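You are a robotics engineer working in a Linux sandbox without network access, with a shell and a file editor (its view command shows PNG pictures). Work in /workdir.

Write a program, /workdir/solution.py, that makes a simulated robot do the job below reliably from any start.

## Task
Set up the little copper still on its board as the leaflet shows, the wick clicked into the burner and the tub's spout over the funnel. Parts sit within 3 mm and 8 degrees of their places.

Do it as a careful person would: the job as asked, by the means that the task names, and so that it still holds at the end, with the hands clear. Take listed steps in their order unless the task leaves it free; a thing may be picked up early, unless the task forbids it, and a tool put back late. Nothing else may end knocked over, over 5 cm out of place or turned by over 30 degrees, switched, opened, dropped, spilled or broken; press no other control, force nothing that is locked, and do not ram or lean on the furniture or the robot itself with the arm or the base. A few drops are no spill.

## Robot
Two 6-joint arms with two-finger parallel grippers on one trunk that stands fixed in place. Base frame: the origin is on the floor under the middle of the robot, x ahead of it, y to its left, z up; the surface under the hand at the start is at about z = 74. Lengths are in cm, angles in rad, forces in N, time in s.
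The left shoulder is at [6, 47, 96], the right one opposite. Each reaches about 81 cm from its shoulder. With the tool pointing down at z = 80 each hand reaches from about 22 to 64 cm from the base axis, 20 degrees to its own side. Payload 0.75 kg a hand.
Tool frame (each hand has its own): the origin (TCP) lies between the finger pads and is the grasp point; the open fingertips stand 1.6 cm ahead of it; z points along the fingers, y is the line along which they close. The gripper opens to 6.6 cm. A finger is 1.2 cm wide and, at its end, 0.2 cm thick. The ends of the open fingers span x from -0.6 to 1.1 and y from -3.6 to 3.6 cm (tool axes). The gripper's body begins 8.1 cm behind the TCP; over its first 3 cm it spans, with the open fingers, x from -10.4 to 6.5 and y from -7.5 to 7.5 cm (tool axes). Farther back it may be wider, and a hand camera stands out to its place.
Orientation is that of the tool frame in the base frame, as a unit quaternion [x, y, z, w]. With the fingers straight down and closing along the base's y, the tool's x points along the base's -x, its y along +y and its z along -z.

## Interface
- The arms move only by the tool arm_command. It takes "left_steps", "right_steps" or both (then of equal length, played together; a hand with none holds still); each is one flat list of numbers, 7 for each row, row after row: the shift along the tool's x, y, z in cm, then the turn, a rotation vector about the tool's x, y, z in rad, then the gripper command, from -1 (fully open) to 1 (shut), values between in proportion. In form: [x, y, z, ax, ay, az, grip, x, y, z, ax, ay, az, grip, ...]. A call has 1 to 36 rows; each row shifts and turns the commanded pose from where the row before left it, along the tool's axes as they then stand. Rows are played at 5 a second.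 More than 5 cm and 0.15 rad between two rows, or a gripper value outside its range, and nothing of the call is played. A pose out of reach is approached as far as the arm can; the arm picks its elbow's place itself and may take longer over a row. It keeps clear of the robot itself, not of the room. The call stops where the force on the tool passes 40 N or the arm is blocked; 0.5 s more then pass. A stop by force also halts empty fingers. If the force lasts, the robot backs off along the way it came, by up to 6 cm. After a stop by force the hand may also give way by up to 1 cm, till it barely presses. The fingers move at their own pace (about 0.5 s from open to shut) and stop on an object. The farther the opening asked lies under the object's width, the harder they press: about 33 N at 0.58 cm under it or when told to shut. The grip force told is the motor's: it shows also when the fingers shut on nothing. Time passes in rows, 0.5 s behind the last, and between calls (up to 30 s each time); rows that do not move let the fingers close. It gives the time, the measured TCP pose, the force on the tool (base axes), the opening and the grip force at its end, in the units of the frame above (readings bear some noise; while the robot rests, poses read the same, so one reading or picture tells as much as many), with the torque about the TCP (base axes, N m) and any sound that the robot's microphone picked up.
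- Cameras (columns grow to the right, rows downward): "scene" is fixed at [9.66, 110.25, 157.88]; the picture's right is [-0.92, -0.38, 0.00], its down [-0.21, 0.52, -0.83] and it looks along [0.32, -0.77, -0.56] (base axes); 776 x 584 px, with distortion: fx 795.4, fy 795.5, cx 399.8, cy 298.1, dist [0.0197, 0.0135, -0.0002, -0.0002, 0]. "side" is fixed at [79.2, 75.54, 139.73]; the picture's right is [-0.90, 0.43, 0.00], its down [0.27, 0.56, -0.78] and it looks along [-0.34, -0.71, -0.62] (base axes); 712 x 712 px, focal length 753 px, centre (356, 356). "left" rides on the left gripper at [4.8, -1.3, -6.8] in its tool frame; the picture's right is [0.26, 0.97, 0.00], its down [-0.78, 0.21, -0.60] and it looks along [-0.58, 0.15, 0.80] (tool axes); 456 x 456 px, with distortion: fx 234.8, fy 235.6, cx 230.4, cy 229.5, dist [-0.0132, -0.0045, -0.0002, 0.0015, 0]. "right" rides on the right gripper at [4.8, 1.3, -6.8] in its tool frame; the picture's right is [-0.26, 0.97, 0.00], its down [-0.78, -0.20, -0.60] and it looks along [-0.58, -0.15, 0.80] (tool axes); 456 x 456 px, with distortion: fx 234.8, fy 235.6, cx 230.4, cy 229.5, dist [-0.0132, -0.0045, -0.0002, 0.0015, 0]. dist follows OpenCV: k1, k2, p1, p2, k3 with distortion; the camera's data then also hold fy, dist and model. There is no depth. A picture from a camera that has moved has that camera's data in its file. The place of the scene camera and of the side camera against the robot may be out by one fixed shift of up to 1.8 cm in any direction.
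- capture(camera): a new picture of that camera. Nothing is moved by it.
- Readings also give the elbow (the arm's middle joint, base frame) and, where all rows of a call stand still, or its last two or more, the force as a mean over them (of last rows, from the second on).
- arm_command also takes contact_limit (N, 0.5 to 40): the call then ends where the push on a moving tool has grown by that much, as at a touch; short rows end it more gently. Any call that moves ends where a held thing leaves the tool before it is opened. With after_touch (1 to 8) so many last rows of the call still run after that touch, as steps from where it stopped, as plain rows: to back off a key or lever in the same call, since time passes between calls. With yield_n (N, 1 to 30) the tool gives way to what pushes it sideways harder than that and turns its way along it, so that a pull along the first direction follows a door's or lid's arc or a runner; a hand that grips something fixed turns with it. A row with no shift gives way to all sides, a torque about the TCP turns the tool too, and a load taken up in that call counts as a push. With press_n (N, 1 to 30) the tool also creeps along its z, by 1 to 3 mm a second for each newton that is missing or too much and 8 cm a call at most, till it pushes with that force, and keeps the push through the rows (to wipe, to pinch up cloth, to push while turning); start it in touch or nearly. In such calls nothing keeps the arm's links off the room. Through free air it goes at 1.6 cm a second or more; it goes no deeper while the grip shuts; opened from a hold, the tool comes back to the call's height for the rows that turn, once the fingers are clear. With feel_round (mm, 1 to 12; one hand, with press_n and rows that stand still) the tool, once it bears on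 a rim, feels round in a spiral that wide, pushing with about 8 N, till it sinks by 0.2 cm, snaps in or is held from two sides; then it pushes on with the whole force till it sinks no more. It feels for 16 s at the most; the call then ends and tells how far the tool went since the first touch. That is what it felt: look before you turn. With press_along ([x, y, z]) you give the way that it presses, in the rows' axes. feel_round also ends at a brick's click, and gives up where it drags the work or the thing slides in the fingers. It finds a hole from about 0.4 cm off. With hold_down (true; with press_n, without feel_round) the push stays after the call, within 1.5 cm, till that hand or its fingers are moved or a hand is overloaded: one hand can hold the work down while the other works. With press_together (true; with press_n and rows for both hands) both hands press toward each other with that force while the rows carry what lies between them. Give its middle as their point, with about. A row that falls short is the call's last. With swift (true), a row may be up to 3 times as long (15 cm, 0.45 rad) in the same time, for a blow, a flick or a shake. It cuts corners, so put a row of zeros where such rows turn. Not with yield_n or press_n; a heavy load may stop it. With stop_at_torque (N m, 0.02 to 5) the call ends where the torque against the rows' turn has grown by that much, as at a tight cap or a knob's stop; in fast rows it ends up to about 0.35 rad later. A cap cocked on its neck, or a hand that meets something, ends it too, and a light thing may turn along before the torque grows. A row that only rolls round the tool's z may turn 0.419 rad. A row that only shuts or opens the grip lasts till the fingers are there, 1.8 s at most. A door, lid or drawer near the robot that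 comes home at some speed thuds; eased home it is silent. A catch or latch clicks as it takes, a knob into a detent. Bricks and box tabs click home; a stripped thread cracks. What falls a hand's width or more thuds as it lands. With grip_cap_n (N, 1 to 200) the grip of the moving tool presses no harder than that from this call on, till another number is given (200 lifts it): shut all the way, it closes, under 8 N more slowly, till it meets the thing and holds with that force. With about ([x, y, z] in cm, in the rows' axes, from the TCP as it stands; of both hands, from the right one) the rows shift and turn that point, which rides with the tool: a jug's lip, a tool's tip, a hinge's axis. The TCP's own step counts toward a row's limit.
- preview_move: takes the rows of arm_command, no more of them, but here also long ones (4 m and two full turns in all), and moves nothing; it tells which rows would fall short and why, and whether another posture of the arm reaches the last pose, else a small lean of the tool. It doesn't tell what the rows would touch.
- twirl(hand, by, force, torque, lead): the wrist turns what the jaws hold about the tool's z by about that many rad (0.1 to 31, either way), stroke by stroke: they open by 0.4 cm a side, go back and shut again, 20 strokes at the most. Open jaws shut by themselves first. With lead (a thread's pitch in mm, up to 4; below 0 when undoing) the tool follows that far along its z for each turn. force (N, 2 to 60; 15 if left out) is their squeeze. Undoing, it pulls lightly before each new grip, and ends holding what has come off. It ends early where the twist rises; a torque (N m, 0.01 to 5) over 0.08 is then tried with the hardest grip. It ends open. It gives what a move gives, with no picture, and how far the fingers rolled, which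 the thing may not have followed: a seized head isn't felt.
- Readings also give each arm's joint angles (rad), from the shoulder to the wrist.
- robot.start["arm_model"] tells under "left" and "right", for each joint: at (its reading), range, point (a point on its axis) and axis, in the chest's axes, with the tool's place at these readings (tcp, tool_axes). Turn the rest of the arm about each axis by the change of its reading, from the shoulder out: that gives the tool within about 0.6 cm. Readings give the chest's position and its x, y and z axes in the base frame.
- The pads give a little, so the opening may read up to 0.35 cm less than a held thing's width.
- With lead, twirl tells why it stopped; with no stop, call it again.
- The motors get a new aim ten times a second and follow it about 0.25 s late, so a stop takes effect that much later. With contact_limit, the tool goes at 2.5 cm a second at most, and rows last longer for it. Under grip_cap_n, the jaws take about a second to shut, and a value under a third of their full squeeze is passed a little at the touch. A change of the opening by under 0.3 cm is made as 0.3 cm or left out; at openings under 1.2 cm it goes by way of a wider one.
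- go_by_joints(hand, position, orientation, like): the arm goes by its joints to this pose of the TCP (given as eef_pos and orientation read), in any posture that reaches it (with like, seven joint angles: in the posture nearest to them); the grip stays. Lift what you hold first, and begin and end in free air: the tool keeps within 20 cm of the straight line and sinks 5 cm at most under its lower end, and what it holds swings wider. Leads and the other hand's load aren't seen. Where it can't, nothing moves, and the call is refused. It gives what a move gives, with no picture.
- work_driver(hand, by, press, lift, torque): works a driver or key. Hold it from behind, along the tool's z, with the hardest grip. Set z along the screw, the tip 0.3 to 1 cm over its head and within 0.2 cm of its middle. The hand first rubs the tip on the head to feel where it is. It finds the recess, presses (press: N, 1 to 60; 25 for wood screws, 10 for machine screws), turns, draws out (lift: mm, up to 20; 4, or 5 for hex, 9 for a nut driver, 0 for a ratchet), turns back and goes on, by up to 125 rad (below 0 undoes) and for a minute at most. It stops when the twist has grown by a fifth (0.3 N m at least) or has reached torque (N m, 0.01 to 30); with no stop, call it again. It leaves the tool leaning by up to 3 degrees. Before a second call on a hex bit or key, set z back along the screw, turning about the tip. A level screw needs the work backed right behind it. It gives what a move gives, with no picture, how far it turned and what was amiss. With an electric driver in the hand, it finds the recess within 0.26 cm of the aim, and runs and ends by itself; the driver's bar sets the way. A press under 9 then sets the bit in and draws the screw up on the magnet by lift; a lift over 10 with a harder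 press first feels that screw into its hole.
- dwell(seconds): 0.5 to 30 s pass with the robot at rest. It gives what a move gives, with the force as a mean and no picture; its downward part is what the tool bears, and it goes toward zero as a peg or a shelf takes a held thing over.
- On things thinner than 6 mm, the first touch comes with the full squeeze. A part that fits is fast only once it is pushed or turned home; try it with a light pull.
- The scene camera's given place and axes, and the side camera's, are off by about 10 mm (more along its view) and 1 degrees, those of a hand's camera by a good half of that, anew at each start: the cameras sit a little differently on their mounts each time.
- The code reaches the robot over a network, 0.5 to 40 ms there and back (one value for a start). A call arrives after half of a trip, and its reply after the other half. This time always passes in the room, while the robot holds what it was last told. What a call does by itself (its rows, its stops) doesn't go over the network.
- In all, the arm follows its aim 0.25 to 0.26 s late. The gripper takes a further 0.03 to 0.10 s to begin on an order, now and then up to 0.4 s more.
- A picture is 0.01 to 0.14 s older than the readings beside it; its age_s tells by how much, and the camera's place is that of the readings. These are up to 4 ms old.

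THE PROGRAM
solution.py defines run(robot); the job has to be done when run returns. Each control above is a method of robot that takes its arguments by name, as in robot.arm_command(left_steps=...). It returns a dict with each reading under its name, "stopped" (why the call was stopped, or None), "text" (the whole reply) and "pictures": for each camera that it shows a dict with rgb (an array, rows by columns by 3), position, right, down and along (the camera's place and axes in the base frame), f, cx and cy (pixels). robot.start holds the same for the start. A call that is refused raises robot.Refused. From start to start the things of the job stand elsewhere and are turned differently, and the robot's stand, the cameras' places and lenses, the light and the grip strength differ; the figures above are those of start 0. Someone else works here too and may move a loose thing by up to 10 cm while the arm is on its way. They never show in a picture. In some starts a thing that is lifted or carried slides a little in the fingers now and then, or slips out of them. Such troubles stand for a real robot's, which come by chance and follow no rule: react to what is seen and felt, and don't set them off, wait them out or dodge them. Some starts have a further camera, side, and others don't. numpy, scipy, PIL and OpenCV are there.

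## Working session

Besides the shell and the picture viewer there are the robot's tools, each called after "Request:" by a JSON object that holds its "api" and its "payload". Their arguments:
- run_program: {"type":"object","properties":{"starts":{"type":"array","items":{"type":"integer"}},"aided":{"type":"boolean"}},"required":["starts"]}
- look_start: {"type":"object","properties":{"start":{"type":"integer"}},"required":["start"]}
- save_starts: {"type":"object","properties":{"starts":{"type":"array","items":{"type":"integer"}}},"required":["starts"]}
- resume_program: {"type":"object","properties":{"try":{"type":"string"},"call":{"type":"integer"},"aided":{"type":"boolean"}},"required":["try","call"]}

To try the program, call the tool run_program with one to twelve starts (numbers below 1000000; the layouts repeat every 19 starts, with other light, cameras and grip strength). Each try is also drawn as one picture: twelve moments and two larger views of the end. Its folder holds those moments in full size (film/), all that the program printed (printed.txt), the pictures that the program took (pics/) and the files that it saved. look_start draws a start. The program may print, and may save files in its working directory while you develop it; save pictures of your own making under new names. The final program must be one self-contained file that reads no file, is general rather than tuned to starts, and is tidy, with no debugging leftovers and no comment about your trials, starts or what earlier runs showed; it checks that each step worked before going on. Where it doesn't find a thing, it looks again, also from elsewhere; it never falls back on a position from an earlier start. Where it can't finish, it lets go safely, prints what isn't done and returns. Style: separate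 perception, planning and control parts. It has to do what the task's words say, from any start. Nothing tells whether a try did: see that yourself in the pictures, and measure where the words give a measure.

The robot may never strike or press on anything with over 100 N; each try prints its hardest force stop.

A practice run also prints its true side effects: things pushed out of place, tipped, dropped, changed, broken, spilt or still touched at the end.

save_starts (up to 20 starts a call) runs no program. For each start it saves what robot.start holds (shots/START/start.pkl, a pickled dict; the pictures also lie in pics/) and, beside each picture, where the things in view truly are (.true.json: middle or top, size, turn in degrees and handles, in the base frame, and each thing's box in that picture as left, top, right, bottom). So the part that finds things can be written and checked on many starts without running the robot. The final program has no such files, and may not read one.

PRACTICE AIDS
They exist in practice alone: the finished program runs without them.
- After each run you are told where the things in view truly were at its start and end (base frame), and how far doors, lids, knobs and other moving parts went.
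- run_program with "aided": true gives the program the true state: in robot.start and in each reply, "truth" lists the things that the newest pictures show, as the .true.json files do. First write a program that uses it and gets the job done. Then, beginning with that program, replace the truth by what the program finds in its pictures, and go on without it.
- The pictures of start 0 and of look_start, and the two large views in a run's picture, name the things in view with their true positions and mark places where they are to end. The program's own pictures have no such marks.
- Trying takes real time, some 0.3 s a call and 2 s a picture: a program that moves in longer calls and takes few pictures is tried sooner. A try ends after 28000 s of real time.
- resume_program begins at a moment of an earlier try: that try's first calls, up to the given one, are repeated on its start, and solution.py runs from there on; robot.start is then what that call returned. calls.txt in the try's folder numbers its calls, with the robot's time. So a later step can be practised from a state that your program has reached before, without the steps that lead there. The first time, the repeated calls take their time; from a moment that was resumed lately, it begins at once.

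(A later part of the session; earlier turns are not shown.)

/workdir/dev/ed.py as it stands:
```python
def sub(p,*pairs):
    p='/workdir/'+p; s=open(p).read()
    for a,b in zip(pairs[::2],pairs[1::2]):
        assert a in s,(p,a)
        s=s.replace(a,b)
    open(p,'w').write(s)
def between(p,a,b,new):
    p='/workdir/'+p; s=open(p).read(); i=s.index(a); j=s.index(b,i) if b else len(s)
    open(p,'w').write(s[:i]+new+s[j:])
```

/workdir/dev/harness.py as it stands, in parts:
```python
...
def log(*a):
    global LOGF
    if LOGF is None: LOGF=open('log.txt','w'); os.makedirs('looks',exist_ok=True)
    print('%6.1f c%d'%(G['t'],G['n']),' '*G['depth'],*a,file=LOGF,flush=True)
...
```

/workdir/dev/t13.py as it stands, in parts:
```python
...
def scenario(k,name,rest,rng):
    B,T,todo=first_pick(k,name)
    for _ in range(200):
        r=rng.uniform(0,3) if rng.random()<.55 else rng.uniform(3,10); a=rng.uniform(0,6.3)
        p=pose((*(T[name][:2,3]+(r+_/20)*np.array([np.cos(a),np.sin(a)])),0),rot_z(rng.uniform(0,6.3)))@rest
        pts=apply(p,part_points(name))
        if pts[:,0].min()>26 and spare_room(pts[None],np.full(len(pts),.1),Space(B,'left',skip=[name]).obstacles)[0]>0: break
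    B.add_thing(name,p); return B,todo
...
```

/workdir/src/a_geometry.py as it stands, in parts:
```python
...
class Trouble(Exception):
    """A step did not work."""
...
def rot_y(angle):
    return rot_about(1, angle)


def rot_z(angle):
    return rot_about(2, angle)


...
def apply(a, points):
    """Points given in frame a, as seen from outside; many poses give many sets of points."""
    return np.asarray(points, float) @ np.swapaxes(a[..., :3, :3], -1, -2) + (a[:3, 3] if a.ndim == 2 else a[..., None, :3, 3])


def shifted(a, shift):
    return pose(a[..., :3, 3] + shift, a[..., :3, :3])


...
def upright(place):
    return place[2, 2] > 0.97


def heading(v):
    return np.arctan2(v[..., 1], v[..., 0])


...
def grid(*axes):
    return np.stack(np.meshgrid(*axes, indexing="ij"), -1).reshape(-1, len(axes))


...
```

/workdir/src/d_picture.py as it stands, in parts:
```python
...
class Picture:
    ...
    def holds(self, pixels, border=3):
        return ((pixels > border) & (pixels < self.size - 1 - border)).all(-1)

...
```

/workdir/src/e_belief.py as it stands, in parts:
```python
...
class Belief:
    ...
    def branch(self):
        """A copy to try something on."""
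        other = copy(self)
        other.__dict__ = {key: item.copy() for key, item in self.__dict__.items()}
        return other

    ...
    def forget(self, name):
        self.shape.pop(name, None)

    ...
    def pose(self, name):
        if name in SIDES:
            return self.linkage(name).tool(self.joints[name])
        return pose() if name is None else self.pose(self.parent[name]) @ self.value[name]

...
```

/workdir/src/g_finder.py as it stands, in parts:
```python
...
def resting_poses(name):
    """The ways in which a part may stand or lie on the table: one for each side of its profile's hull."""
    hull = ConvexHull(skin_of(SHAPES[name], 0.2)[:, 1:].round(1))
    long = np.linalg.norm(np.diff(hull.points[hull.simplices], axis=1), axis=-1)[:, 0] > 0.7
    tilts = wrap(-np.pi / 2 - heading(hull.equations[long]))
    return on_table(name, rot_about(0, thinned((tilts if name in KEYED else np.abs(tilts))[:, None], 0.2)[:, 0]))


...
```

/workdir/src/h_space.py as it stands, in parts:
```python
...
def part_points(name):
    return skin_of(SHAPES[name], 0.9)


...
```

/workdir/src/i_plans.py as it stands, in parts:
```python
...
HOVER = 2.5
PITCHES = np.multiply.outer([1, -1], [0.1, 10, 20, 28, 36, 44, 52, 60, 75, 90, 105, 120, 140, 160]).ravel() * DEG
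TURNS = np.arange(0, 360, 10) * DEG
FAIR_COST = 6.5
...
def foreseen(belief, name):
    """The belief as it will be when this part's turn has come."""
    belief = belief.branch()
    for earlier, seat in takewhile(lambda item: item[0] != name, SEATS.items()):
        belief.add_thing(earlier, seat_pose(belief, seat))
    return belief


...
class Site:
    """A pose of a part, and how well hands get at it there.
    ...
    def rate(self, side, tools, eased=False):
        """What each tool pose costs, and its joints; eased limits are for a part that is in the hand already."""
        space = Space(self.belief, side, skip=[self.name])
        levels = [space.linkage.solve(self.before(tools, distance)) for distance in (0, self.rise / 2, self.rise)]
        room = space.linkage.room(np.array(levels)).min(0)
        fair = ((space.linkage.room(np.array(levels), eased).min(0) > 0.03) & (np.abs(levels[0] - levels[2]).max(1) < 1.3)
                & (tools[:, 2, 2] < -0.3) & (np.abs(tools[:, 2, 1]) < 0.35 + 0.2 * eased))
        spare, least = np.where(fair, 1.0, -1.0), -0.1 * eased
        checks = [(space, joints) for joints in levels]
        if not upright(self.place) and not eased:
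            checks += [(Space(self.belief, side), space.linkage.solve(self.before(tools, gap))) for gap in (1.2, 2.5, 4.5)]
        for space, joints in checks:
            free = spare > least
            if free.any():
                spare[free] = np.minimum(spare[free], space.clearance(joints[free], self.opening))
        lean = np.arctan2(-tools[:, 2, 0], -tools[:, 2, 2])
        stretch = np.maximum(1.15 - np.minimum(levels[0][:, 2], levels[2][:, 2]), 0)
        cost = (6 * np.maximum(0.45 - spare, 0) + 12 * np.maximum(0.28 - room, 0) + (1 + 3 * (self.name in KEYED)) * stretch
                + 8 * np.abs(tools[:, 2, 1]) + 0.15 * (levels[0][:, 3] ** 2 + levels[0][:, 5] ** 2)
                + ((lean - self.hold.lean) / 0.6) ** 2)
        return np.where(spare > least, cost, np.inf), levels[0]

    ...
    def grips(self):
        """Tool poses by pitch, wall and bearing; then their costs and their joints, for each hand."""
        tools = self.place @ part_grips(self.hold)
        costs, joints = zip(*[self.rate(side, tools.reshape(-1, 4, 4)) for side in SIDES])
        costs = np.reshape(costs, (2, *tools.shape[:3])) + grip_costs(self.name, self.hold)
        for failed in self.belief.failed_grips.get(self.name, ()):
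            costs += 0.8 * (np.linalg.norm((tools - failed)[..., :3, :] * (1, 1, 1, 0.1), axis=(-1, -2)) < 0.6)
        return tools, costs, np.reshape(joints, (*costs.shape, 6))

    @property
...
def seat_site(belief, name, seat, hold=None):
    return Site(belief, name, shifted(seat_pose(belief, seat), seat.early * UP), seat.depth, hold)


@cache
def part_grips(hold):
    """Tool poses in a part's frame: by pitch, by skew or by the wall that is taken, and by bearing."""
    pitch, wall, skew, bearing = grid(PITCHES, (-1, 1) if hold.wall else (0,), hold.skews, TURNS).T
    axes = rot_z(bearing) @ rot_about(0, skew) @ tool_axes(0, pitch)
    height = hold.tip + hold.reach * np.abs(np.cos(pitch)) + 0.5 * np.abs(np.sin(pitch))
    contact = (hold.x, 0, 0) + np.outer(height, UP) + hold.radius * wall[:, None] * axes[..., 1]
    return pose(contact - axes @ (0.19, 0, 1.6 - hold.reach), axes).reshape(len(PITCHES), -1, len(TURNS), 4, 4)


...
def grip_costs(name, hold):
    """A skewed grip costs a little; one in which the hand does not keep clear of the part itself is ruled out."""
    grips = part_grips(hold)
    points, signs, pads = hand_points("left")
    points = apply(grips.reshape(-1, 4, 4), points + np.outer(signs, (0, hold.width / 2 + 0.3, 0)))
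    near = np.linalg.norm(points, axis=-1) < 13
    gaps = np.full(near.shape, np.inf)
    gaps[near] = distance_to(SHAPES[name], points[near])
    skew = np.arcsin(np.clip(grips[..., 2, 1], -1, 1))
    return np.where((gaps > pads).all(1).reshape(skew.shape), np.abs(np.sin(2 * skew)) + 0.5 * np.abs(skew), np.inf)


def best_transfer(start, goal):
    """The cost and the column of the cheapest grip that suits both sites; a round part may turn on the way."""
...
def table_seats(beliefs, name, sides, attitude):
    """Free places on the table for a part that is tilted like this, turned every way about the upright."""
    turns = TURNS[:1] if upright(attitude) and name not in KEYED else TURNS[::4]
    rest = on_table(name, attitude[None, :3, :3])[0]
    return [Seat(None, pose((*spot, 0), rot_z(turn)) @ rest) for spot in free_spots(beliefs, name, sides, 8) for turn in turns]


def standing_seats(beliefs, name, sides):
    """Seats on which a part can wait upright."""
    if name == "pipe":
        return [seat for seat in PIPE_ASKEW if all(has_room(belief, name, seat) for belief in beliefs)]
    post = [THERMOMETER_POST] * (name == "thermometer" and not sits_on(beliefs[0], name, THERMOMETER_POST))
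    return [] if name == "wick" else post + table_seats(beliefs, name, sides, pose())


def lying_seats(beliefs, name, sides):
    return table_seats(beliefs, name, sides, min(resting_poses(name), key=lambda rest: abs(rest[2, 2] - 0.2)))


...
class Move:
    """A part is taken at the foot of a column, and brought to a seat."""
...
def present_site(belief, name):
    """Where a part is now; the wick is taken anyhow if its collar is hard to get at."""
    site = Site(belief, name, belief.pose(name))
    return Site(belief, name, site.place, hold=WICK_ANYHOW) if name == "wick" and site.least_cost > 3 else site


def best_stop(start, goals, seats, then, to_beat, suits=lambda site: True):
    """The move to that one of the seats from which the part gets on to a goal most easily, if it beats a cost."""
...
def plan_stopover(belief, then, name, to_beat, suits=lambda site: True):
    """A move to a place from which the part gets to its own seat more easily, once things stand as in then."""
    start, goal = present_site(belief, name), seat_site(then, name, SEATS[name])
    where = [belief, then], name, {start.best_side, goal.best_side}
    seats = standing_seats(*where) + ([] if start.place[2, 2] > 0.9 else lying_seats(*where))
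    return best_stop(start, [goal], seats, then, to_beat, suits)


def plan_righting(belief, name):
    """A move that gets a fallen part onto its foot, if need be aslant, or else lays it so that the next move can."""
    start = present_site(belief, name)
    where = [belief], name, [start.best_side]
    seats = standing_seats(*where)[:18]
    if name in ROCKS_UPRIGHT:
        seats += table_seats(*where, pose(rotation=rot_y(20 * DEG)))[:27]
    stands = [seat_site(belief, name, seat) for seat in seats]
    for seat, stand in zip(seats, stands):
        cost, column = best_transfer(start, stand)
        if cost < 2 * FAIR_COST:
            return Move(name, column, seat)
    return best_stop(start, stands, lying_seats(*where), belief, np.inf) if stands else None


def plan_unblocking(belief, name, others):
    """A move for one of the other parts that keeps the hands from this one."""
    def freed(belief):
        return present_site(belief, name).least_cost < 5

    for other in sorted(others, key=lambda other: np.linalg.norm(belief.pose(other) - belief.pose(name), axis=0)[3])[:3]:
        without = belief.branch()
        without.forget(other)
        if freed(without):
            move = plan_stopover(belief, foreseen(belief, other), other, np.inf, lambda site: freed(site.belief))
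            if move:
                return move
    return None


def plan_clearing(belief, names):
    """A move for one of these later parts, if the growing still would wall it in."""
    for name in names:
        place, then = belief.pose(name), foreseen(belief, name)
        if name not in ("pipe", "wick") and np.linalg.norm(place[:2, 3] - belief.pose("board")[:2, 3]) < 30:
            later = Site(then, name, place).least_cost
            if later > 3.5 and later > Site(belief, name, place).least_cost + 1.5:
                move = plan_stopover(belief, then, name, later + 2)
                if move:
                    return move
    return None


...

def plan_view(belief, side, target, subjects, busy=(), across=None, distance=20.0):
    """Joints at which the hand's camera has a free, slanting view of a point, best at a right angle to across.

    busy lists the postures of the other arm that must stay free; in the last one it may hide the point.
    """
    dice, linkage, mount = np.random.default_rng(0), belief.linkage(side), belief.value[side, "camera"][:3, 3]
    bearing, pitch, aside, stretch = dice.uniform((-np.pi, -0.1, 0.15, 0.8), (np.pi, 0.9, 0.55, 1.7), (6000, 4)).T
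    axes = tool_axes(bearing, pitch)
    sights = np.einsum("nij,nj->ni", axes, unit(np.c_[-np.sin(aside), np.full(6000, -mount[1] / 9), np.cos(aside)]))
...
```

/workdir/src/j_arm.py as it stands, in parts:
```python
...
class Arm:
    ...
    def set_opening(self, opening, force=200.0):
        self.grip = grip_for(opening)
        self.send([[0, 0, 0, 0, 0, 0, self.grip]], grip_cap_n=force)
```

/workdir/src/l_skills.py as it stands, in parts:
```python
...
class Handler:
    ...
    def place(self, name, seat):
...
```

```bash
cd /workdir && python - <<'E'
exec(open('dev/ed.py').read())
sub('src/i_plans.py',
'[0.1, 10, 20, 28, 36, 44, 52, 60, 75, 90, 105, 120, 140, 160]','[0.1, 10, 20, 28, 36, 44, 52, 60, 75, 90, 105, 120, 133, 145, 160]',
'(np.abs(tools[:, 2, 1]) < 0.35 + 0.2 * eased))','(np.abs(tools[:, 2, 1]) < 0.55 + 0.15 * eased))',
'part_grips(self.hold)','part_grips(self.name, self.hold)',
'def part_grips(hold):','def part_grips(name, hold):',
'grips = part_grips(hold)','grips = part_grips(name, hold)',
'''    height = hold.tip + hold.reach * np.abs(np.cos(pitch)) + 0.5 * np.abs(np.sin(pitch))
''','''    overhang = hold.reach * np.abs(np.cos(pitch)) + 0.5 * np.abs(np.sin(pitch))
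    ceiling = np.where(np.cos(pitch) < -0.4, part_points(name)[:, 2].max() - 0.25, np.inf)
    height = np.minimum(hold.tip + overhang, ceiling - overhang)
''')
between('src/i_plans.py','def plan_clearing(','def plan_view(','''def plan_detour(belief, then, name, cost):
    """A move to a stop that beats the cost of the direct way; a fallen part that has none is righted first."""
    move = plan_stopover(belief, then, name, cost) if cost > FAIR_COST else None
    if move is None and np.isinf(cost) and not upright(belief.pose(name)):
        return plan_righting(belief, name)
    return move


def plan_clearing(belief, names):
    """A move for one of these later parts, if it has fallen over or if the growing still would wall it in."""
    for name in (name for name in names if name != "wick"):
        then, move = foreseen(belief, name), None
        later = Site(then, name, belief.pose(name))
        if not upright(later.place):
            move = plan_detour(belief, then, name, best_transfer(later, seat_site(then, name, SEATS[name]))[0])
        elif name != "pipe" and np.linalg.norm(later.place[:2, 3] - belief.pose("board")[:2, 3]) < 30:
            if later.least_cost > 3.5 and later.least_cost > Site(belief, name, later.place).least_cost + 1.5:
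                move = plan_stopover(belief, then, name, later.least_cost + 2)
        if move:
            return move
    return None


def plan_move(belief, todo):
    """The next move on the way to seating the first of these parts."""
    name, *later = todo
    move = plan_clearing(belief, later)
    if move:
        return move
    cost, column = best_transfer(Site(belief, name, belief.pose(name)), seat_site(belief, name, SEATS[name]))
    move = plan_detour(belief, belief, name, cost)
    if move is None and np.isinf(cost):
        move = plan_unblocking(belief, name, later)
        if move is None:
            raise Trouble(f"no hand can bring the {name} to its place")
    return move or Move(name, column, SEATS[name])


''')
E
grep -n "part_grips" src/*.py; (timeout 570 python dev/t13.py thermometer 0 > /tmp/a.txt 2>&1 & timeout 570 python dev/t13.py funnel 0 > /tmp/b.txt 2>&1; wait); cat /tmp/a.txt /tmp/b.txt
```

```text
src/i_plans.py:106:        tools = self.place @ part_grips(self.name, self.hold)
src/i_plans.py:145:def part_grips(name, hold):
src/i_plans.py:159:    grips = part_grips(name, hold)
thermometer 54 fail 1 G sG sG lG G G G lG G lG G G G X(13:62,3) G G G G G 85s
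thermometer 179 fail 5 X(0:39,14) lG lG lG lG lG lG lG lG lG X(10:36,5) X(11:36,18) X(12:35,13) X(13:74,15) lG lG lG lG lG 285s
thermometer 90 fail 1 lG lG llG lG lG lG G lG G lG lG lG G X(13:64,3) lG lG lG lG lG 123s
funnel 56 fail 0 G oG oG G sG G G G G G G G sG G G G sG G G 53s
funnel 90 fail 1 G olG olG lsG lG lG lG lG G G lG G lG lG lG X(15:60,7) lG lG lG 122s
funnel 179 fail 2 lG olG olG ollG lG llG lG lG lG lG lG llG llG lG oooooooX(14:38,11) X(15:56,3) lsG lG lG 384s
```

```bash
cd /workdir && python - <<'E'
exec(open('dev/ed.py').read())
between('src/i_plans.py','def plan_righting(','def plan_unblocking(','''def first_stop(start, seats):
    """The move to the first of these seats that the part can be brought to."""
    for seat in seats if np.isfinite(start.least_cost) else ():
        cost, column = best_transfer(start, seat_site(start.belief, start.name, seat))
        if cost < 2 * FAIR_COST:
            return Move(start.name, column, seat)
    return None


def plan_righting(belief, name):
    """A move that gets a fallen part onto its foot, if need be aslant, or lays it so that the next move can.

    Failing that, the part is only fetched to a handier place.
    """
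    start = present_site(belief, name)
    where = [belief], name, [start.best_side]
    seats = standing_seats(*where)[:18]
    if name in ROCKS_UPRIGHT:
        seats += table_seats(*where, pose(rotation=rot_y(20 * DEG)))[:27]
    move = first_stop(start, seats)
    if move is None and seats:
        move = best_stop(start, [seat_site(belief, name, seat) for seat in seats], lying_seats(*where), belief, np.inf)
    handier = takewhile(lambda seat: np.linalg.norm((seat.place - start.place)[:2, 3]) > 4, table_seats(*where, start.place))
    return move or first_stop(start, handier)


''')
sub('src/i_plans.py','''        if freed(without):''','''        if freed(without) and not freed(belief):''')
E
(timeout 570 python dev/t13.py thermometer 0 179 > /tmp/a.txt 2>&1 & timeout 570 python dev/t13.py pipe 0 92 > /tmp/b.txt 2>&1; wait); cat /tmp/a.txt /tmp/b.txt
```

```text
thermometer 179 fail 1 ulG lG lG lG lG lG lG lG lG lG ulsG ulG ulG X(13:74,15) lG lG lG lG lG 321s
pipe 92 fail 19 lX(0:34,-11) X(1:34,-18) X(2:32,-6) X(3:18,3) X(4:33,-3) X(5:32,-8) lX(6:42,-11) X(7:34,3) X(8:22,-11) X(9:38,-14) X(10:32,-4) X(11:32,11) X(12:33,-1) X(13:32,-4) X(14:33,2) X(15:29,0) X(16:35,7) X(17:33,2) X(18:33,4) 94s
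pipe 92 fail 11 X(0:36,2) lsG X(2:42,-8) X(3:32,-12) X(4:33,-1) lsG lG lsG lsG lsG X(10:31,-2) X(11:31,7) X(12:32,4) X(13:36,-5) X(14:31,4) lsG X(16:35,-7) X(17:32,11) lsG 190s
```

```bash
cd /workdir && cat > dev/t14.py <<'E'
exec(open('/workdir/dev/t13.py').read().split("if __name__=='__main__':\n  name")[0])
name='pipe'
for ri in (0,1):
  rest=resting_poses(name)[ri]; print(rest[:3])
  for k in (0,1,2,4,5,9,12):
    B,todo=scenario(k,name,rest,np.random.default_rng([0,k,92]))
    s=Site(B,name,B.pose(name)); c=s.grips[1]
    pitches=PITCHES[np.isfinite(c).any((0,2,3))]/DEG
    seats=standing_seats([B],name,['left']); ok=[]
    for seat in seats:
        g=seat_site(B,name,seat).grips[1]; ok.append('%d:%s'%(heading(seat.place[:3,0])/DEG,np.unique(np.abs(PITCHES[np.isfinite(g).any((0,2,3))]/DEG).round())[-1:]))
    print(k,B.pose(name)[:3,3],int(heading(B.pose(name)[:3,0])/DEG),'%.1f'%s.least_cost,pitches,' '.join(ok))
g=grip_costs('pipe',HOLDS['pipe'])[:,0]
for p,r in zip(PITCHES[:15],g): print(int(p/DEG),''.join('.#'[int(np.isfinite(x))] for x in r))
E
python dev/t14.py
```

```text
[[ 1.    0.    0.    0.  ]
 [ 0.   -0.04  1.    0.  ]
 [ 0.   -1.   -0.04 75.12]]
0 [ 34.83 -11.77  75.12] -144 3.3 [90.] 29:[75.] 45:[75.] 119:[75.] 135:[75.] -29:[75.] -45:[75.] -150:[75.]
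1 [ 34.81 -18.04  75.12] -56 inf [] 29:[75.] 45:[75.] 150:[75.]
2 [32.9  -6.05 75.12] -72 inf [] 29:[75.] 45:[75.] 135:[75.] 150:[75.]
4 [33.74 -3.32 75.12] -81 inf [] 29:[75.] 45:[75.] 59:[75.] 75:[60.] 90:[60.] 105:[60.] 119:[75.] 135:[75.] 150:[75.]
5 [32.56 -8.14 75.12] -81 inf [] 29:[75.] 45:[75.] 119:[75.] 135:[75.]
9 [ 38.31 -14.6   75.12] -60 inf [] 29:[75.] 45:[75.] 135:[75.] 150:[75.]
12 [33.92 -1.3  75.12] -86 inf [] 29:[75.] 45:[75.] 59:[75.] 135:[75.] 150:[75.]
[[ 1.    0.    0.    0.  ]
 [ 0.   -0.04 -1.    0.  ]
 [ 0.    1.   -0.04 75.12]]
0 [36.97  2.46 75.12] 87 inf [] 29:[75.] 45:[75.] 119:[75.] 135:[75.] -29:[75.] -45:[75.] -150:[75.]
1 [ 31.9  -10.52  75.12] 74 3.1 [90.] 29:[75.] 45:[75.] 150:[75.]
2 [42.59 -8.49 75.12] -35 inf [] 29:[75.] 45:[75.] 135:[75.] 150:[75.]
4 [33.4  -1.49 75.12] 88 inf [] 29:[75.] 45:[75.] 59:[75.] 75:[60.] 90:[60.] 105:[60.] 119:[75.] 135:[75.] 150:[75.]
5 [ 33.42 -14.09  75.12] 33 3.3 [90.] 29:[75.] 45:[75.] 119:[75.] 135:[75.]
9 [ 27.78 -14.72  75.12] 68 3.1 [90.] 29:[75.] 45:[75.] 135:[75.] 150:[75.]
12 [32.72  4.84 75.12] 87 inf [] 29:[75.] 45:[75.] 59:[75.] 135:[75.] 150:[75.]
0 ####################################
10 ####################################
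20 ####################################
28 ####################################
36 ####################################
44 ####################################
52 ####################################
59 ####################################
75 ####################################
90 #........#####.........#####........
105 #........###.............###........
119 #...................................
133 #...................................
145 #...................................
160 #...................................
```

```bash
cd /workdir && python - <<'E'
exec(open('dev/ed.py').read())
sub('src/i_plans.py',
'part_grips(self.name, self.hold)','part_grips(self.hold)',
'def part_grips(name, hold):','def part_grips(hold):',
'grips = part_grips(name, hold)','grips = part_grips(hold)',
'''    overhang = hold.reach * np.abs(np.cos(pitch)) + 0.5 * np.abs(np.sin(pitch))
    ceiling = np.where(np.cos(pitch) < -0.4, part_points(name)[:, 2].max() - 0.25, np.inf)
    height = np.minimum(hold.tip + overhang, ceiling - overhang)
''','''    height = hold.tip + hold.reach * np.abs(np.cos(pitch)) + 0.5 * np.abs(np.sin(pitch))
''',
'''        """Tool poses by pitch, wall and bearing; then their costs and their joints, for each hand."""
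        tools = self.place @ part_grips(self.hold)
''','''        """Tool poses by pitch, wall and bearing; then their costs and their joints, for each hand.

        A grip moves a little toward the fingertips where these would touch the table.
        """
        tools = self.place @ part_grips(self.hold)
        tips = apply(tools, grid((-0.31, 0.69), (-self.opening / 2, self.opening / 2), [1.6]))[..., 2].min(-1)
        tools[..., 2, 3] += np.clip(TABLE + 0.22 - tips, 0, 0.15 if self.name == "wick" else 0.45)
''')
sub('dev/t13.py','''        pts=apply(p,part_points(name))
''','''        if name=='pipe':
            s=-np.sign(rest[1,2]*-1); H=T['holder']; p=pose((0,0,0),rot_z(heading(T['pipe'][:3,0])+rng.uniform(-.5,.5)))@rest
            p=shifted(p,np.r_[T['pipe'][:2,3]+rng.normal(size=2)*(1+_/50),0]+p[:3,2]*(1,1,0)*rng.uniform(0,3))
        pts=apply(p,part_points(name))
''','pts[:,0].min()>26','pts[:,0].min()>(26 if name!="pipe" else 21)')
E
grep -n "def apply" -A6 src/a_geometry.py; (timeout 570 python dev/t13.py thermometer 0 179 > /tmp/a.txt 2>&1 & timeout 570 python dev/t13.py pipe 0 92 > /tmp/b.txt 2>&1; wait); cat /tmp/a.txt /tmp/b.txt
```

```text
89:def apply(a, points):
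90-    """Points given in frame a, as seen from outside; many poses give many sets of points."""
91-    return np.asarray(points, float) @ np.swapaxes(a[..., :3, :3], -1, -2) + (a[:3, 3] if a.ndim == 2 else a[..., None, :3, 3])
92-
93-
94-def shifted(a, shift):
95-    return pose(a[..., :3, 3] + shift, a[..., :3, :3])
thermometer 179 fail 1 ulG lG lG lG lG lG lG llG lG lG ulsG ulG ulG X(13:74,15) lG lG lG llG llG 339s
pipe 92 fail 13 X(0:37,-4) X(1:32,-8) X(2:33,-2) X(3:31,-3) lG X(5:34,-4) X(6:30,-13) X(7:33,0) X(8:30,0) X(9:30,-4) lX(10:31,-2) lG lsG X(13:34,7) X(14:31,3) X(15:30,10) lsG lG olG 264s
pipe 92 fail 14 lsG X(1:30,-9) X(2:30,-5) X(3:22,-3) lsG X(5:29,-5) X(6:30,-3) X(7:30,0) X(8:31,0) X(9:19,-9) lsG X(11:16,5) X(12:37,10) X(13:31,8) lsG X(15:21,14) lsG X(17:30,6) X(18:30,0) 101s
```

```bash
cd /workdir && cat solution.py | head -5 && cat > dev/t14.py <<'E'
exec(open('/workdir/dev/t13.py').read().split("if __name__=='__main__':\n  name")[0])
name='pipe'
for ri in (0,1):
  rest=resting_poses(name)[ri]
  for k in (0,1,2,5,6,7,9,13):
    B,todo=scenario(k,name,rest,np.random.default_rng([0,k,92]))
    s=Site(B,name,B.pose(name)); c=s.grips[1]
    pitches=PITCHES[np.isfinite(c).any((0,2,3))]/DEG
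    out=[]
    for gone in (['holder'],['board'],list(SEATS)[:-2],list(SEATS)[:-2]+['holder','board']):
        b=B.branch(); [b.forget(n) for n in gone]; c=Site(b,name,B.pose(name)).grips[1]; out.append(np.unique(np.abs(PITCHES[np.isfinite(c).any((0,2,3))]/DEG).round()))
    print(k,'socket',apply(B.pose(name),(-2.4,0,8.2)).round(),'holder',B.pose('holder')[:2,3].round(),'board',B.pose('board')[:2,3].round(),'%.1f'%s.least_cost,pitches,'|',*out)
E
timeout 500 python dev/t14.py
```

```text
exec(open('/workdir/dev/harness.py').read())
@guarded
def run(robot):
    job=Job(robot); job.MOST_TROUBLES=8
    job.run()
0 socket [45. -0. 75.] holder [35.  1.] board [53.  5.] inf [] | [] [] [105.] [105.]
1 socket [39. -3. 75.] holder [31. -6.] board [46.  1.] inf [] | [] [] [ 75.  90. 105.] [ 75.  90. 105.]
2 socket [40.  3. 75.] holder [31. -1.] board [48.  5.] inf [] | [] [] [60. 75.] [ 52.  60.  75.  90. 105.]
5 socket [42.  0. 75.] holder [32. -3.] board [50.  0.] inf [] | [] [] [ 75.  90. 105.] [ 75.  90. 105.]
6 socket [37. -9. 75.] holder [31. -1.] board [46.  1.] inf [] | [] [] [ 60.  75.  90. 105.] [ 60.  75.  90. 105.]
7 socket [42.  3. 75.] holder [32.  4.] board [50.  0.] inf [] | [] [] [ 75.  90. 105.] [ 75.  90. 105.]
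9 socket [38.  1. 75.] holder [29. -3.] board [46. -3.] inf [] | [] [] [ 52.  60.  75.  90. 105.] [ 52.  60.  75.  90. 105.]
13 socket [42. 13. 75.] holder [34. 10.] board [50.  6.] inf [] | [] [] [ 52.  60.  75.  90. 105.] [ 44.  52.  60.  75.  90. 105.]
0 socket [25. -0. 75.] holder [35.  1.] board [53.  5.] 2.7 [105.] | [105.] [105.] [105.] [105.]
1 socket [23. -5. 75.] holder [31. -6.] board [46.  1.] inf [] | [] [] [] []
2 socket [23. -1. 75.] holder [31. -1.] board [48.  5.] inf [] | [] [] [] []
5 socket [23. -0. 75.] holder [32. -3.] board [50.  0.] inf [] | [] [] [] []
6 socket [23.  1. 75.] holder [31. -1.] board [46.  1.] inf [] | [] [] [] []
7 socket [24.  6. 75.] holder [32.  4.] board [50.  0.] inf [] | [] [] [] []
9 socket [12. -6. 75.] holder [29. -3.] board [46. -3.] inf [] | [] [] [] []
13 socket [25. 14. 75.] holder [34. 10.] board [50.  6.] inf [] | [] [] [] []
```

```bash
cd /workdir && for f in runs/0[234]*/log.txt; do awk -v f=$f '/ pick /{p=$0} /TROUBLE in (pick|place).*(left the tool|slipped)/{print f; print "   " substr(p,1,100); print "   " substr($0,1,110); n=14} n>0 && /found/{print "   " substr($0,1,140); n=0}' $f; done 2>/dev/null | head -80; ls runs/*/log.txt | wc -l
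```

```text
runs/020_start14/log.txt
    112.7 c87   TROUBLE in pick the trivet has slipped
    112.7 c87   TROUBLE in pick the trivet has slipped
    128.5 c96   found ['trivet'] 2 {'trivet': (1.03, [35.8, 31.6, 74.0], 0, -23)} 7.2s
runs/020_start14/log.txt
    196.1 c159   TROUBLE in pick the boiler has slipped
    196.1 c159   TROUBLE in pick the boiler has slipped
    211.0 c167   found ['boiler'] 2 {'boiler': (1.13, [55.4, 40.3, 74.0], 0, -9)} 12.2s
runs/020_start14/log.txt
    236.1 c178   TROUBLE in pick the boiler has slipped
    236.1 c178   TROUBLE in pick the boiler has slipped
    246.2 c186   found ['boiler'] 2 {'boiler': (1.13, [55.6, 40.8, 74.0], 0, -10)} 11.5s
runs/020_start14/log.txt
    270.6 c197   TROUBLE in pick the boiler has slipped
    270.6 c197   TROUBLE in pick the boiler has slipped
runs/020_start7/log.txt
    253.4 c292   TROUBLE in pick the trivet has slipped
    253.4 c292   TROUBLE in pick the trivet has slipped
    269.7 c302   found ['trivet'] 2 {'trivet': (1.07, [36.4, 34.7, 80.2], 179, 17)} 7.3s
runs/020_start8/log.txt
    223.2 c243   TROUBLE in pick the boiler has slipped
    223.2 c243   TROUBLE in pick the boiler has slipped
    237.9 c251   found ['boiler'] 2 {'boiler': (1.14, [52.9, 26.9, 74.1], 0, 173)} 11.1s
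runs/020_start8/log.txt
    261.4 c262   TROUBLE in pick the boiler has slipped
    261.4 c262   TROUBLE in pick the boiler has slipped
    272.4 c270   found ['boiler'] 2 {'boiler': (1.14, [52.6, 27.2, 74.0], 0, 163)} 12.0s
runs/020_start8/log.txt
    296.5 c281   TROUBLE in pick the boiler has slipped
    296.5 c281   TROUBLE in pick the boiler has slipped
    306.9 c289   found ['boiler'] 2 {'boiler': (1.13, [52.1, 26.9, 74.0], 0, 159)} 11.5s
runs/020_start8/log.txt
    330.4 c300   TROUBLE in pick the boiler has slipped
    330.4 c300   TROUBLE in pick the boiler has slipped
runs/020_start9/log.txt
    155.2 c124   TROUBLE in pick the boiler has slipped
    155.2 c124   TROUBLE in pick the boiler has slipped
    169.8 c132   found ['boiler'] 2 {'boiler': (1.16, [55.8, 26.6, 74.0], 0, -152)} 11.5s
runs/020_start9/log.txt
    195.8 c147   TROUBLE in pick the boiler has slipped
    195.8 c147   TROUBLE in pick the boiler has slipped
    206.4 c155   found ['boiler'] 2 {'boiler': (1.15, [56.8, 26.4, 74.0], 0, -117)} 11.9s
runs/020_start9/log.txt
    231.2 c166   TROUBLE in pick the boiler has slipped
    231.2 c166   TROUBLE in pick the boiler has slipped
    243.2 c175   found ['boiler'] 2 {'boiler': (1.16, [57.8, 26.2, 74.0], 0, -111)} 11.0s
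runs/020_start9/log.txt
    269.2 c190   TROUBLE in pick the boiler has slipped
    269.2 c190   TROUBLE in pick the boiler has slipped
runs/024_start7/log.txt
    238.2 c203   TROUBLE in pick the left arm stopped: stopped in row 10 (left hand): the held thing le
    238.2 c203   TROUBLE in pick the left arm stopped: stopped in row 10 (left hand): the held thing left the too
    252.2 c211   found ['helmet'] 2 {'helmet': (1.18, [52.2, 50.1, 74.0], 0, -146)} 6.1s
runs/031_start7/log.txt
    769.1 c790   TROUBLE in pick the pipe has slipped
    769.1 c790   TROUBLE in pick the pipe has slipped
    790.3 c802   found ['holder'] 2 {'holder': (1.06, [32.2, 3.7, 74.0], 0, -94)} 2.3s
runs/032_start11/log.txt
    614.6 c579   TROUBLE in pick the right arm stopped: stopped in row 4 (right hand): the held thing l
    614.6 c579   TROUBLE in pick the right arm stopped: stopped in row 4 (right hand): the held thing left the to
    628.0 c587   found ['tub'] 2 {} 15.7s
runs/032_start3/log.txt
    942.9 c896   TROUBLE in pick the right arm stopped: stopped in row 11 (right hand): the held thing 
    942.9 c896   TROUBLE in pick the right arm stopped: stopped in row 11 (right hand): the held thing left the t
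    962.3 c905   found ['pipe'] 2 {'pipe': (0.99, [32.8, 9.0, 73.6], 12, 29)} 30.7s
runs/037_start11/log.txt
    739.8 c732   TROUBLE in pick the left arm stopped: stopped in row 8 (left hand): the held thing lef
    739.8 c732   TROUBLE in pick the left arm stopped: stopped in row 8 (left hand): the held thing left the tool
    752.5 c741   found ['thermometer'] 2 {'thermometer': (0.98, [29.3, 22.2, 74.2], 53, 35)} 4.7s
runs/037_start4/log.txt
    648.2 c620   TROUBLE in pick the tub has slipped
    648.2 c620   TROUBLE in pick the tub has slipped
    672.5 c633   found ['tub'] 2 {} 9.2s
runs/040_start6/log.txt
    657.3 c586   TROUBLE in pick the right arm stopped: stopped in row 10 (right hand): the held thing 
    657.3 c586   TROUBLE in pick the right arm stopped: stopped in row 10 (right hand): the held thing left the t
    674.0 c595   found ['tub'] 2 {} 9.7s
runs/042_start224/log.txt
    634.8 c585   TROUBLE in pick the left arm stopped: stopped in row 3 (left hand): the held thing lef
    634.8 c585   TROUBLE in pick the left arm stopped: stopped in row 3 (left hand): the held thing left the tool
71
```

```bash
cd /workdir && cat >> dev/harness.py <<'E'
INJECT=[]
_check=Handler.check_hold
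def check_(s,name,sides,size):
    if name in INJECT:
        INJECT.remove(name); side=s.belief.parent[name]; log('INJECT',name)
        s.set_opening(side,min(6.6,s.holds[side].width+.5)); s.set_opening(side,0); raise Trouble('injected slip of the '+name)
    return _check(s,name,sides,size)
Handler.check_hold=check_
E
cat > solution.py <<'E'
exec(open('/workdir/dev/harness.py').read())
@guarded
def run(robot):
    job=Job(robot); job.MOST_TROUBLES=12; INJECT.extend(['funnel','thermometer','pipe'])
    job.run()
E
```

```text
(no output)
```

Request:
{"api": "run_program", "payload": {"starts": [13,2,9,15], "aided": true}}

```text
start 13: the program ran to its end; ended at 930 s after 820 calls; force stops 0; side effects: none; picture: runs/043_start13/film.png
truly, at the start (base frame, cm): still board middle [49.7, 5.9, 75.5], turned -93.0 degrees; spirit burner middle [35.0, 39.4, 75.3], turned -124.0 degrees; iron trivet middle [45.0, 31.8, 77.1], turned -13.0 degrees; copper boiler middle [58.0, 29.3, 78.4], turned -5.0 degrees; mash sieve middle [60.0, 38.9, 75.6], turned -95.0 degrees; copper helmet middle [68.3, 45.2, 77.3], turned 96.0 degrees; oak pillar middle [62.1, -33.0, 78.3], turned 90.0 degrees; cooling tub middle [58.3, -18.9, 77.9], turned -5.0 degrees; copper coil middle [36.1, -33.9, 78.2], turned -142.0 degrees; swan neck pipe middle [33.5, 7.0, 79.5], turned -91.0 degrees; dial thermometer middle [66.8, 12.3, 75.7], turned 166.0 degrees; blue flask middle [39.5, -21.7, 76.8], turned -1.0 degrees; small funnel middle [47.0, -36.0, 75.5], turned -65.0 degrees; wick plug middle [35.7, 31.6, 75.0], turned -95.0 degrees; pipe holder middle [33.6, 10.0, 76.5], turned -91.0 degrees
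truly, at the end (base frame, cm): still board middle [49.7, 5.9, 75.5], turned -93.0 degrees; spirit burner middle [50.1, 13.9, 76.7], turned 135.0 degrees; iron trivet middle [50.1, 13.9, 78.5], turned -93.0 degrees; copper boiler middle [50.1, 13.9, 85.4], turned -29.0 degrees; mash sieve middle [50.2, 13.9, 89.9], turned -144.0 degrees; copper helmet middle [50.1, 13.9, 92.3], turned 55.0 degrees; oak pillar middle [49.5, 2.0, 79.6], turned 133.0 degrees; cooling tub middle [49.4, -0.2, 87.1], turned -93.0 degrees; copper coil middle [49.4, 2.0, 88.5], turned -30.0 degrees; swan neck pipe middle [49.8, 7.9, 96.0], turned -93.0 degrees; dial thermometer middle [50.0, 10.3, 100.6], turned 5.0 degrees; blue flask middle [49.0, -5.5, 78.2], turned 55.0 degrees; small funnel middle [49.1, -5.5, 81.4], turned 19.0 degrees; wick plug middle [50.1, 13.9, 78.4], turned 93.0 degrees; pipe holder middle [33.2, 10.3, 76.5], turned -91.0 degrees
Trying again: injected slip of the thermometer
Trying again: injected slip of the funnel
Trying again: injected slip of the pipe
The still is set up.

start 2: the program ran to its end; ended at 984 s after 896 calls; force stops 0; side effects: none; picture: runs/043_start2/film.png
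truly, at the start (base frame, cm): still board middle [47.5, 4.9, 75.5], turned -89.0 degrees; spirit burner middle [53.6, 25.4, 75.3], turned -166.0 degrees; iron trivet middle [41.8, 28.8, 77.1], turned -163.0 degrees; copper boiler middle [63.1, 39.5, 78.4], turned 45.0 degrees; mash sieve middle [39.0, 54.2, 75.6], turned -135.0 degrees; copper helmet middle [44.2, 41.7, 77.3], turned 51.0 degrees; oak pillar middle [58.7, -27.5, 78.3], turned -18.0 degrees; cooling tub middle [56.3, -17.1, 77.9], turned -168.0 degrees; copper coil middle [39.1, -40.0, 78.2], turned 157.0 degrees; swan neck pipe middle [30.8, -4.1, 79.5], turned -90.0 degrees; dial thermometer middle [59.4, 0.7, 75.7], turned 30.0 degrees; blue flask middle [34.0, -27.4, 76.8], turned -66.0 degrees; small funnel middle [37.8, -17.7, 75.5], turned -22.0 degrees; wick plug middle [57.8, 17.7, 75.0], turned 45.0 degrees; pipe holder middle [30.8, -1.1, 76.5], turned -90.0 degrees
truly, at the end (base frame, cm): still board middle [47.5, 4.9, 75.5], turned -89.0 degrees; spirit burner middle [47.3, 13.0, 76.7], turned 168.0 degrees; iron trivet middle [47.5, 12.9, 78.5], turned -150.0 degrees; copper boiler middle [47.5, 12.8, 85.4], turned 5.0 degrees; mash sieve middle [47.5, 12.7, 89.9], turned 120.0 degrees; copper helmet middle [47.5, 12.9, 92.3], turned -19.0 degrees; oak pillar middle [47.5, 0.9, 79.6], turned 40.0 degrees; cooling tub middle [47.5, -1.1, 87.1], turned -90.0 degrees; copper coil middle [47.4, 1.0, 88.5], turned -81.0 degrees; swan neck pipe middle [47.4, 7.0, 96.0], turned -90.0 degrees; dial thermometer middle [63.5, 2.7, 75.2], turned -21.0 degrees; blue flask middle [47.5, -6.5, 78.2], turned 8.0 degrees; small funnel middle [47.5, -6.5, 81.4], turned 30.0 degrees; wick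 plug middle [47.3, 13.0, 78.4], turned 35.0 degrees
Trying again: injected slip of the thermometer
Trying again: injected slip of the funnel
Trying again: injected slip of the pipe
Trying again: no hand can bring the thermometer to its place
Trying again: no hand can bring the thermometer to its place
Trying again: no hand can bring the thermometer to its place
Trying again: no hand can bring the thermometer to its place
Trying again: no hand can bring the thermometer to its place
Trying again: no hand can bring the thermometer to its place
Trying again: no hand can bring the thermometer to its place
Trying again: no hand can bring the thermometer to its place
Trying again: no hand can bring the thermometer to its place
Trying again: no hand can bring the thermometer to its place
Not done: thermometer

start 9: the program ran to its end; ended at 979 s after 898 calls; force stops 0; side effects: none; picture: runs/043_start9/film.png
truly, at the start (base frame, cm): still board middle [46.2, -3.1, 75.5], turned -96.0 degrees; spirit burner middle [31.5, 48.2, 75.3], turned 91.0 degrees; iron trivet middle [50.2, 50.4, 77.1], turned -179.0 degrees; copper boiler middle [55.1, 26.8, 78.4], turned 10.0 degrees; mash sieve middle [44.2, 39.4, 75.6], turned -94.0 degrees; copper helmet middle [62.8, 43.6, 77.3], turned 32.0 degrees; oak pillar middle [59.3, -14.0, 78.3], turned -24.0 degrees; cooling tub middle [61.7, -33.3, 77.9], turned -11.0 degrees; copper coil middle [28.7, -40.0, 78.2], turned 14.0 degrees; swan neck pipe middle [28.8, -6.0, 79.5], turned -91.0 degrees; dial thermometer middle [29.5, 9.8, 76.5], turned -83.0 degrees; blue flask middle [50.2, -39.4, 76.8], turned -76.0 degrees; small funnel middle [36.0, -24.5, 75.5], turned 24.0 degrees; wick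 plug middle [29.7, 25.2, 75.0], turned -105.0 degrees; pipe holder middle [28.9, -2.9, 76.5], turned -91.0 degrees
truly, at the end (base frame, cm): still board middle [46.3, -3.1, 75.5], turned -96.0 degrees; spirit burner middle [47.1, 4.9, 76.7], turned -36.0 degrees; iron trivet middle [47.1, 4.8, 78.5], turned 94.0 degrees; copper boiler middle [47.1, 4.7, 85.4], turned -18.0 degrees; mash sieve middle [47.1, 4.7, 89.9], turned 178.0 degrees; copper helmet middle [47.0, 4.8, 92.3], turned -23.0 degrees; oak pillar middle [45.9, -7.1, 79.6], turned 5.0 degrees; cooling tub middle [45.6, -9.2, 87.1], turned -97.0 degrees; copper coil middle [45.8, -7.0, 88.5], turned 95.0 degrees; swan neck pipe middle [46.4, -1.1, 96.0], turned -96.0 degrees; dial thermometer middle [46.6, 1.2, 100.6], turned -147.0 degrees; blue flask middle [45.0, -14.5, 78.2], turned -44.0 degrees; small funnel middle [45.0, -14.4, 81.4], turned 83.0 degrees; wick plug middle [47.1, 4.9, 78.4], turned -177.0 degrees
Trying again: injected slip of the funnel
Trying again: injected slip of the pipe
Trying again: injected slip of the thermometer
Trying again: the thermometer is not where it was believed to be
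The still is set up.

start 15: the program ran to its end; ended at 1303 s after 1256 calls; force stops 0; side effects: none; picture: runs/043_start15/film.png
truly, at the start (base frame, cm): still board middle [46.3, 16.2, 75.5], turned -91.0 degrees; spirit burner middle [38.7, 56.8, 75.3], turned -73.0 degrees; iron trivet middle [44.7, 44.6, 77.1], turned -91.0 degrees; copper boiler middle [57.1, 46.5, 78.4], turned 86.0 degrees; mash sieve middle [34.9, 36.1, 75.6], turned -48.0 degrees; copper helmet middle [54.8, 57.6, 77.3], turned -19.0 degrees; oak pillar middle [47.1, -36.5, 78.3], turned -80.0 degrees; cooling tub middle [52.6, -11.2, 77.9], turned 90.0 degrees; copper coil middle [49.4, -23.4, 78.2], turned -129.0 degrees; swan neck pipe middle [29.0, 10.0, 79.5], turned -97.0 degrees; dial thermometer middle [30.8, 48.9, 75.7], turned -19.0 degrees; blue flask middle [40.1, -19.1, 76.8], turned 132.0 degrees; small funnel middle [62.3, 5.3, 75.5], turned 145.0 degrees; wick plug middle [58.7, 25.1, 75.0], turned -117.0 degrees; pipe holder middle [29.4, 13.0, 76.5], turned -97.0 degrees
truly, at the end (base frame, cm): still board middle [46.3, 16.2, 75.5], turned -91.0 degrees; spirit burner middle [46.4, 24.2, 76.7], turned -166.0 degrees; iron trivet middle [46.5, 24.1, 78.5], turned -121.0 degrees; copper boiler middle [46.5, 24.1, 85.4], turned 48.0 degrees; mash sieve middle [46.5, 24.0, 89.9], turned -130.0 degrees; copper helmet middle [46.5, 24.1, 92.3], turned -66.0 degrees; oak pillar middle [46.3, 12.2, 79.6], turned 60.0 degrees; cooling tub middle [46.3, 10.0, 87.1], turned -93.0 degrees; copper coil middle [46.3, 12.1, 88.5], turned 169.0 degrees; swan neck pipe middle [46.4, 18.1, 96.0], turned -91.0 degrees; dial thermometer middle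 [45.9, 4.6, 80.9], turned 176.0 degrees; blue flask middle [46.0, 4.7, 78.2], turned -148.0 degrees; small funnel middle [54.7, 13.5, 75.2], turned -62.0 degrees; pipe holder middle [29.0, 13.3, 76.5], turned -96.0 degrees
Trying again: injected slip of the thermometer
Trying again: the thermometer is not where it was believed to be
Trying again: the thermometer is not where it was believed to be
Trying again: the wick does not go into its place
Trying again: injected slip of the funnel
Trying again: injected slip of the pipe
Trying again: the thermometer does not sit in its place
Trying again: the thermometer has moved
Trying again: the thermometer is not where it was believed to be
Trying again: no hand can bring the thermometer to its place
Trying again: no hand can bring the thermometer to its place
Trying again: no hand can bring the thermometer to its place
Trying again: no hand can bring the thermometer to its place
Not done: thermometer
```

```bash
cd /workdir && cat > dev/lg2.sh <<'E'
# the story of some parts in a run: bash dev/lg2.sh RUN pattern [width]
grep -E "$2|TROUBLE|INJECT" /workdir/runs/$1/log.txt | grep -v -E "^ *[0-9.]+ c[0-9]+ +(L[0-9]+|steer|lower|opening|push|park|take_view|STATE|insert|release|find_again)" | cut -c1-${3:-150}
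E
for k in 13 2 9; do echo == $k; bash dev/lg2.sh 043_start$k "thermometer|funnel|pipe" | sed -n 2,32p; done
```

```text
== 13
  91.4 c35  pick thermometer col(left [66.75 12.64 77.73] lean44 b-43 rise10.5)
 118.3 c48   INJECT thermometer
 120.2 c50   TROUBLE in pick injected slip of the thermometer
 120.2 c50  give_up thermometer
 132.6 c57   found ['thermometer'] 2 {'thermometer': (0.83, [66.6, 12.3, 74.0], 0, 70)} 9.0s
 132.6 c57  pick thermometer col(left [66.18 12.47 77.8 ] lean35 b-19 rise10.5)
 157.4 c71  place thermometer seat(holder )
 188.0 c103    settle thermometer [-0.03 -0.03  0.02 -0.96  0.81  0.  ]
 562.1 c467  pick funnel col(right [ 46.88 -36.38  77.64] lean19 b60 rise10.5)
 574.6 c479   INJECT funnel
 576.5 c481   TROUBLE in pick injected slip of the funnel
 576.5 c481  give_up funnel
 591.3 c489   found ['funnel'] 2 {'funnel': (1.13, [47.0, -36.1, 74.0], 0, -147)} 5.8s
 591.3 c489  pick funnel col(right [ 46.86 -35.94  77.64] lean20 b-37 rise10.5)
 610.8 c504  place funnel seat(flask )
 635.0 c535    settle funnel [-0.03 -0.04  0.05  0.95 -0.59 -0.  ]
 635.0 c535  settle funnel [-0.03 -0.04 -0.    0.    0.    0.  ]
 774.8 c690  pick pipe col(left [33.27  9.41 84.34] lean28 b-21 rise9.5)
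 791.8 c703   INJECT pipe
 793.7 c705   TROUBLE in pick injected slip of the pipe
 793.7 c705  give_up pipe
 801.6 c711   found ['pipe'] 2 {'pipe': (0.93, [33.3, 7.2, 75.0], 0, -90)} 33.4s
 801.6 c711  pick pipe col(left [33.09  9.72 84.34] lean27 b-20 rise9.5)
 849.8 c728  place pipe seat(coil )
 874.3 c761    settle pipe [-0.03  0.03 -0.02 -0.15  0.12 -0.14]
 874.3 c761  settle pipe [-0.03  0.03  0.   -0.   -0.   -0.14]
 874.3 c761  pick thermometer col(left [33.31 18.87 79.15] lean27 b7 rise9.2)
 888.9 c775  place thermometer seat(pipe )
 915.8 c813    settle thermometer [-0.05  0.02 -0.02 -0.16  1.08  0.  ]
 915.8 c813  settle thermometer [-0.05  0.02  0.    0.    0.    0.  ]
== 2
  72.9 c29  pick thermometer col(left [59.21  1.2  77.73] lean44 b-40 rise10.5)
  95.0 c41   INJECT thermometer
  98.5 c43   TROUBLE in pick injected slip of the thermometer
  98.5 c43  give_up thermometer
 106.2 c49   found ['thermometer'] 2 {'thermometer': (0.73, [62.3, 2.2, 74.2], 54, 25)} 9.1s
 563.1 c521  pick funnel col(right [ 37.85 -17.68  77.66] lean20 b98 rise10.5)
 576.0 c533   INJECT funnel
 577.9 c535   TROUBLE in pick injected slip of the funnel
 577.9 c535  give_up funnel
 592.8 c542   found ['funnel'] 2 {'funnel': (0.95, [37.9, -17.1, 74.4], 56, 34)} 9.0s
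 592.8 c542  pick funnel col(right [ 40.08 -15.65  76.88] lean12 b34 rise10.4)
 618.0 c557  place funnel seat(flask )
 653.2 c602    settle funnel [ 0.01  0.02  0.06 -0.41  0.09 -0.  ]
 653.2 c602  settle funnel [ 0.01  0.02  0.   -0.    0.   -0.  ]
 810.6 c783  pick pipe col(left [30.67 -1.24 84.33] lean28 b-50 rise9.5)
 826.6 c796   INJECT pipe
 828.9 c798   TROUBLE in pick injected slip of the pipe
 828.9 c798  give_up pipe
 846.4 c806   found ['pipe'] 2 {'pipe': (1.03, [30.6, -3.7, 75.0], 0, -90)} 36.1s
 846.4 c806  pick pipe col(left [30.37 -1.26 84.34] lean27 b-20 rise9.5)
 902.0 c828  place pipe seat(coil )
 924.2 c858    settle pipe [ 0.01 -0.03 -0.05 -0.38  0.18 -0.45]
 924.2 c858  settle pipe [ 0.01 -0.03  0.   -0.   -0.   -0.45]
 934.1 c863   found ['thermometer'] 2 {'thermometer': (0.71, [62.5, 1.8, 74.1], 53, 26)} 3.2s
 939.2 c867   found ['thermometer'] 2 {'thermometer': (0.93, [62.1, 2.2, 74.2], 53, 25)} 2.9s
 944.0 c871   found ['thermometer'] 2 {'thermometer': (0.91, [62.1, 2.2, 74.2], 53, 25)} 4.6s
 950.5 c875   found ['thermometer'] 2 {'thermometer': (0.92, [62.1, 2.3, 74.2], 53, 25)} 3.1s
 955.6 c879   found ['thermometer'] 2 {'thermometer': (0.91, [62.1, 2.3, 74.2], 53, 25)} 3.1s
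 960.7 c883   found ['thermometer'] 2 {'thermometer': (0.91, [61.8, 2.3, 74.1], 54, 25)} 3.2s
 965.9 c887   found ['thermometer'] 2 {'thermometer': (0.93, [61.8, 2.3, 74.2], 54, 25)} 3.2s
 971.0 c891   found ['thermometer'] 2 {'thermometer': (0.93, [61.9, 2.2, 74.2], 54, 25)} 3.3s
== 9
 319.9 c269   found ['thermometer'] 2 {'thermometer': (0.9, [29.0, 10.1, 74.9], 7, -42)} 9.5s
 468.2 c437  pick funnel col(right [ 35.82 -24.43  77.6 ] lean9 b90 rise10.5)
 481.5 c450   INJECT funnel
 483.6 c452   TROUBLE in pick injected slip of the funnel
 483.6 c452  give_up funnel
 501.0 c459   found ['funnel'] 2 {'funnel': (1.16, [36.1, -24.6, 74.0], 0, 116)} 5.6s
 501.0 c459  pick funnel col(right [ 35.86 -24.53  77.65] lean20 b-23 rise10.5)
 521.2 c473  place funnel seat(flask )
 544.2 c502    settle funnel [-0.1  -0.09  0.08 -0.16  0.    0.  ]
 544.2 c502  settle funnel [-0.1  -0.09  0.   -0.    0.   -0.  ]
 736.0 c725  pick pipe col(left [28.34 -3.26 84.31] lean36 b-31 rise9.5)
 751.2 c739   INJECT pipe
 753.4 c741   TROUBLE in pick injected slip of the pipe
 753.4 c741  give_up pipe
 769.1 c748   found ['pipe'] 2 {'pipe': (1.06, [28.6, -6.0, 74.9], 0, -93)} 25.9s
 769.1 c748  pick pipe col(left [28.35 -3.4  84.26] lean35 b-33 rise9.6)
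 819.7 c768  place pipe seat(coil )
 843.0 c800    settle pipe [ 0.   -0.   -0.03 -0.25  0.13  0.34]
 843.0 c800  settle pipe [ 0.   -0.   -0.    0.    0.    0.34]
 843.0 c800  pick thermometer col(left [29.81 10.47 78.48] lean43 b-146 rise9.7)
 864.2 c819   INJECT thermometer
 866.1 c821   TROUBLE in pick injected slip of the thermometer
 866.1 c821  give_up thermometer
 878.2 c828   found ['thermometer'] 2 {'thermometer': (0.88, [30.0, 10.1, 74.0], 0, 147)} 9.7s
 878.2 c828  pick thermometer col(left [30.17 10.6  77.81] lean35 b-112 rise10.5)
 895.8 c835   TROUBLE in pick the thermometer is not where it was believed to be
 903.9 c840   found ['thermometer'] 2 {'thermometer': (1.0, [29.9, 10.1, 74.4], 1, 117)} 11.9s
 903.9 c840  pick thermometer col(right [30.05  9.59 78.23] lean37 b107 rise10.1)
 937.2 c857  place thermometer seat(pipe )
 961.8 c891    settle thermometer [ 0.   -0.02  0.09 -0.07 -0.63 -0.  ]
 961.8 c891  settle thermometer [ 0.   -0.02 -0.   -0.   -0.   -0.  ]
```

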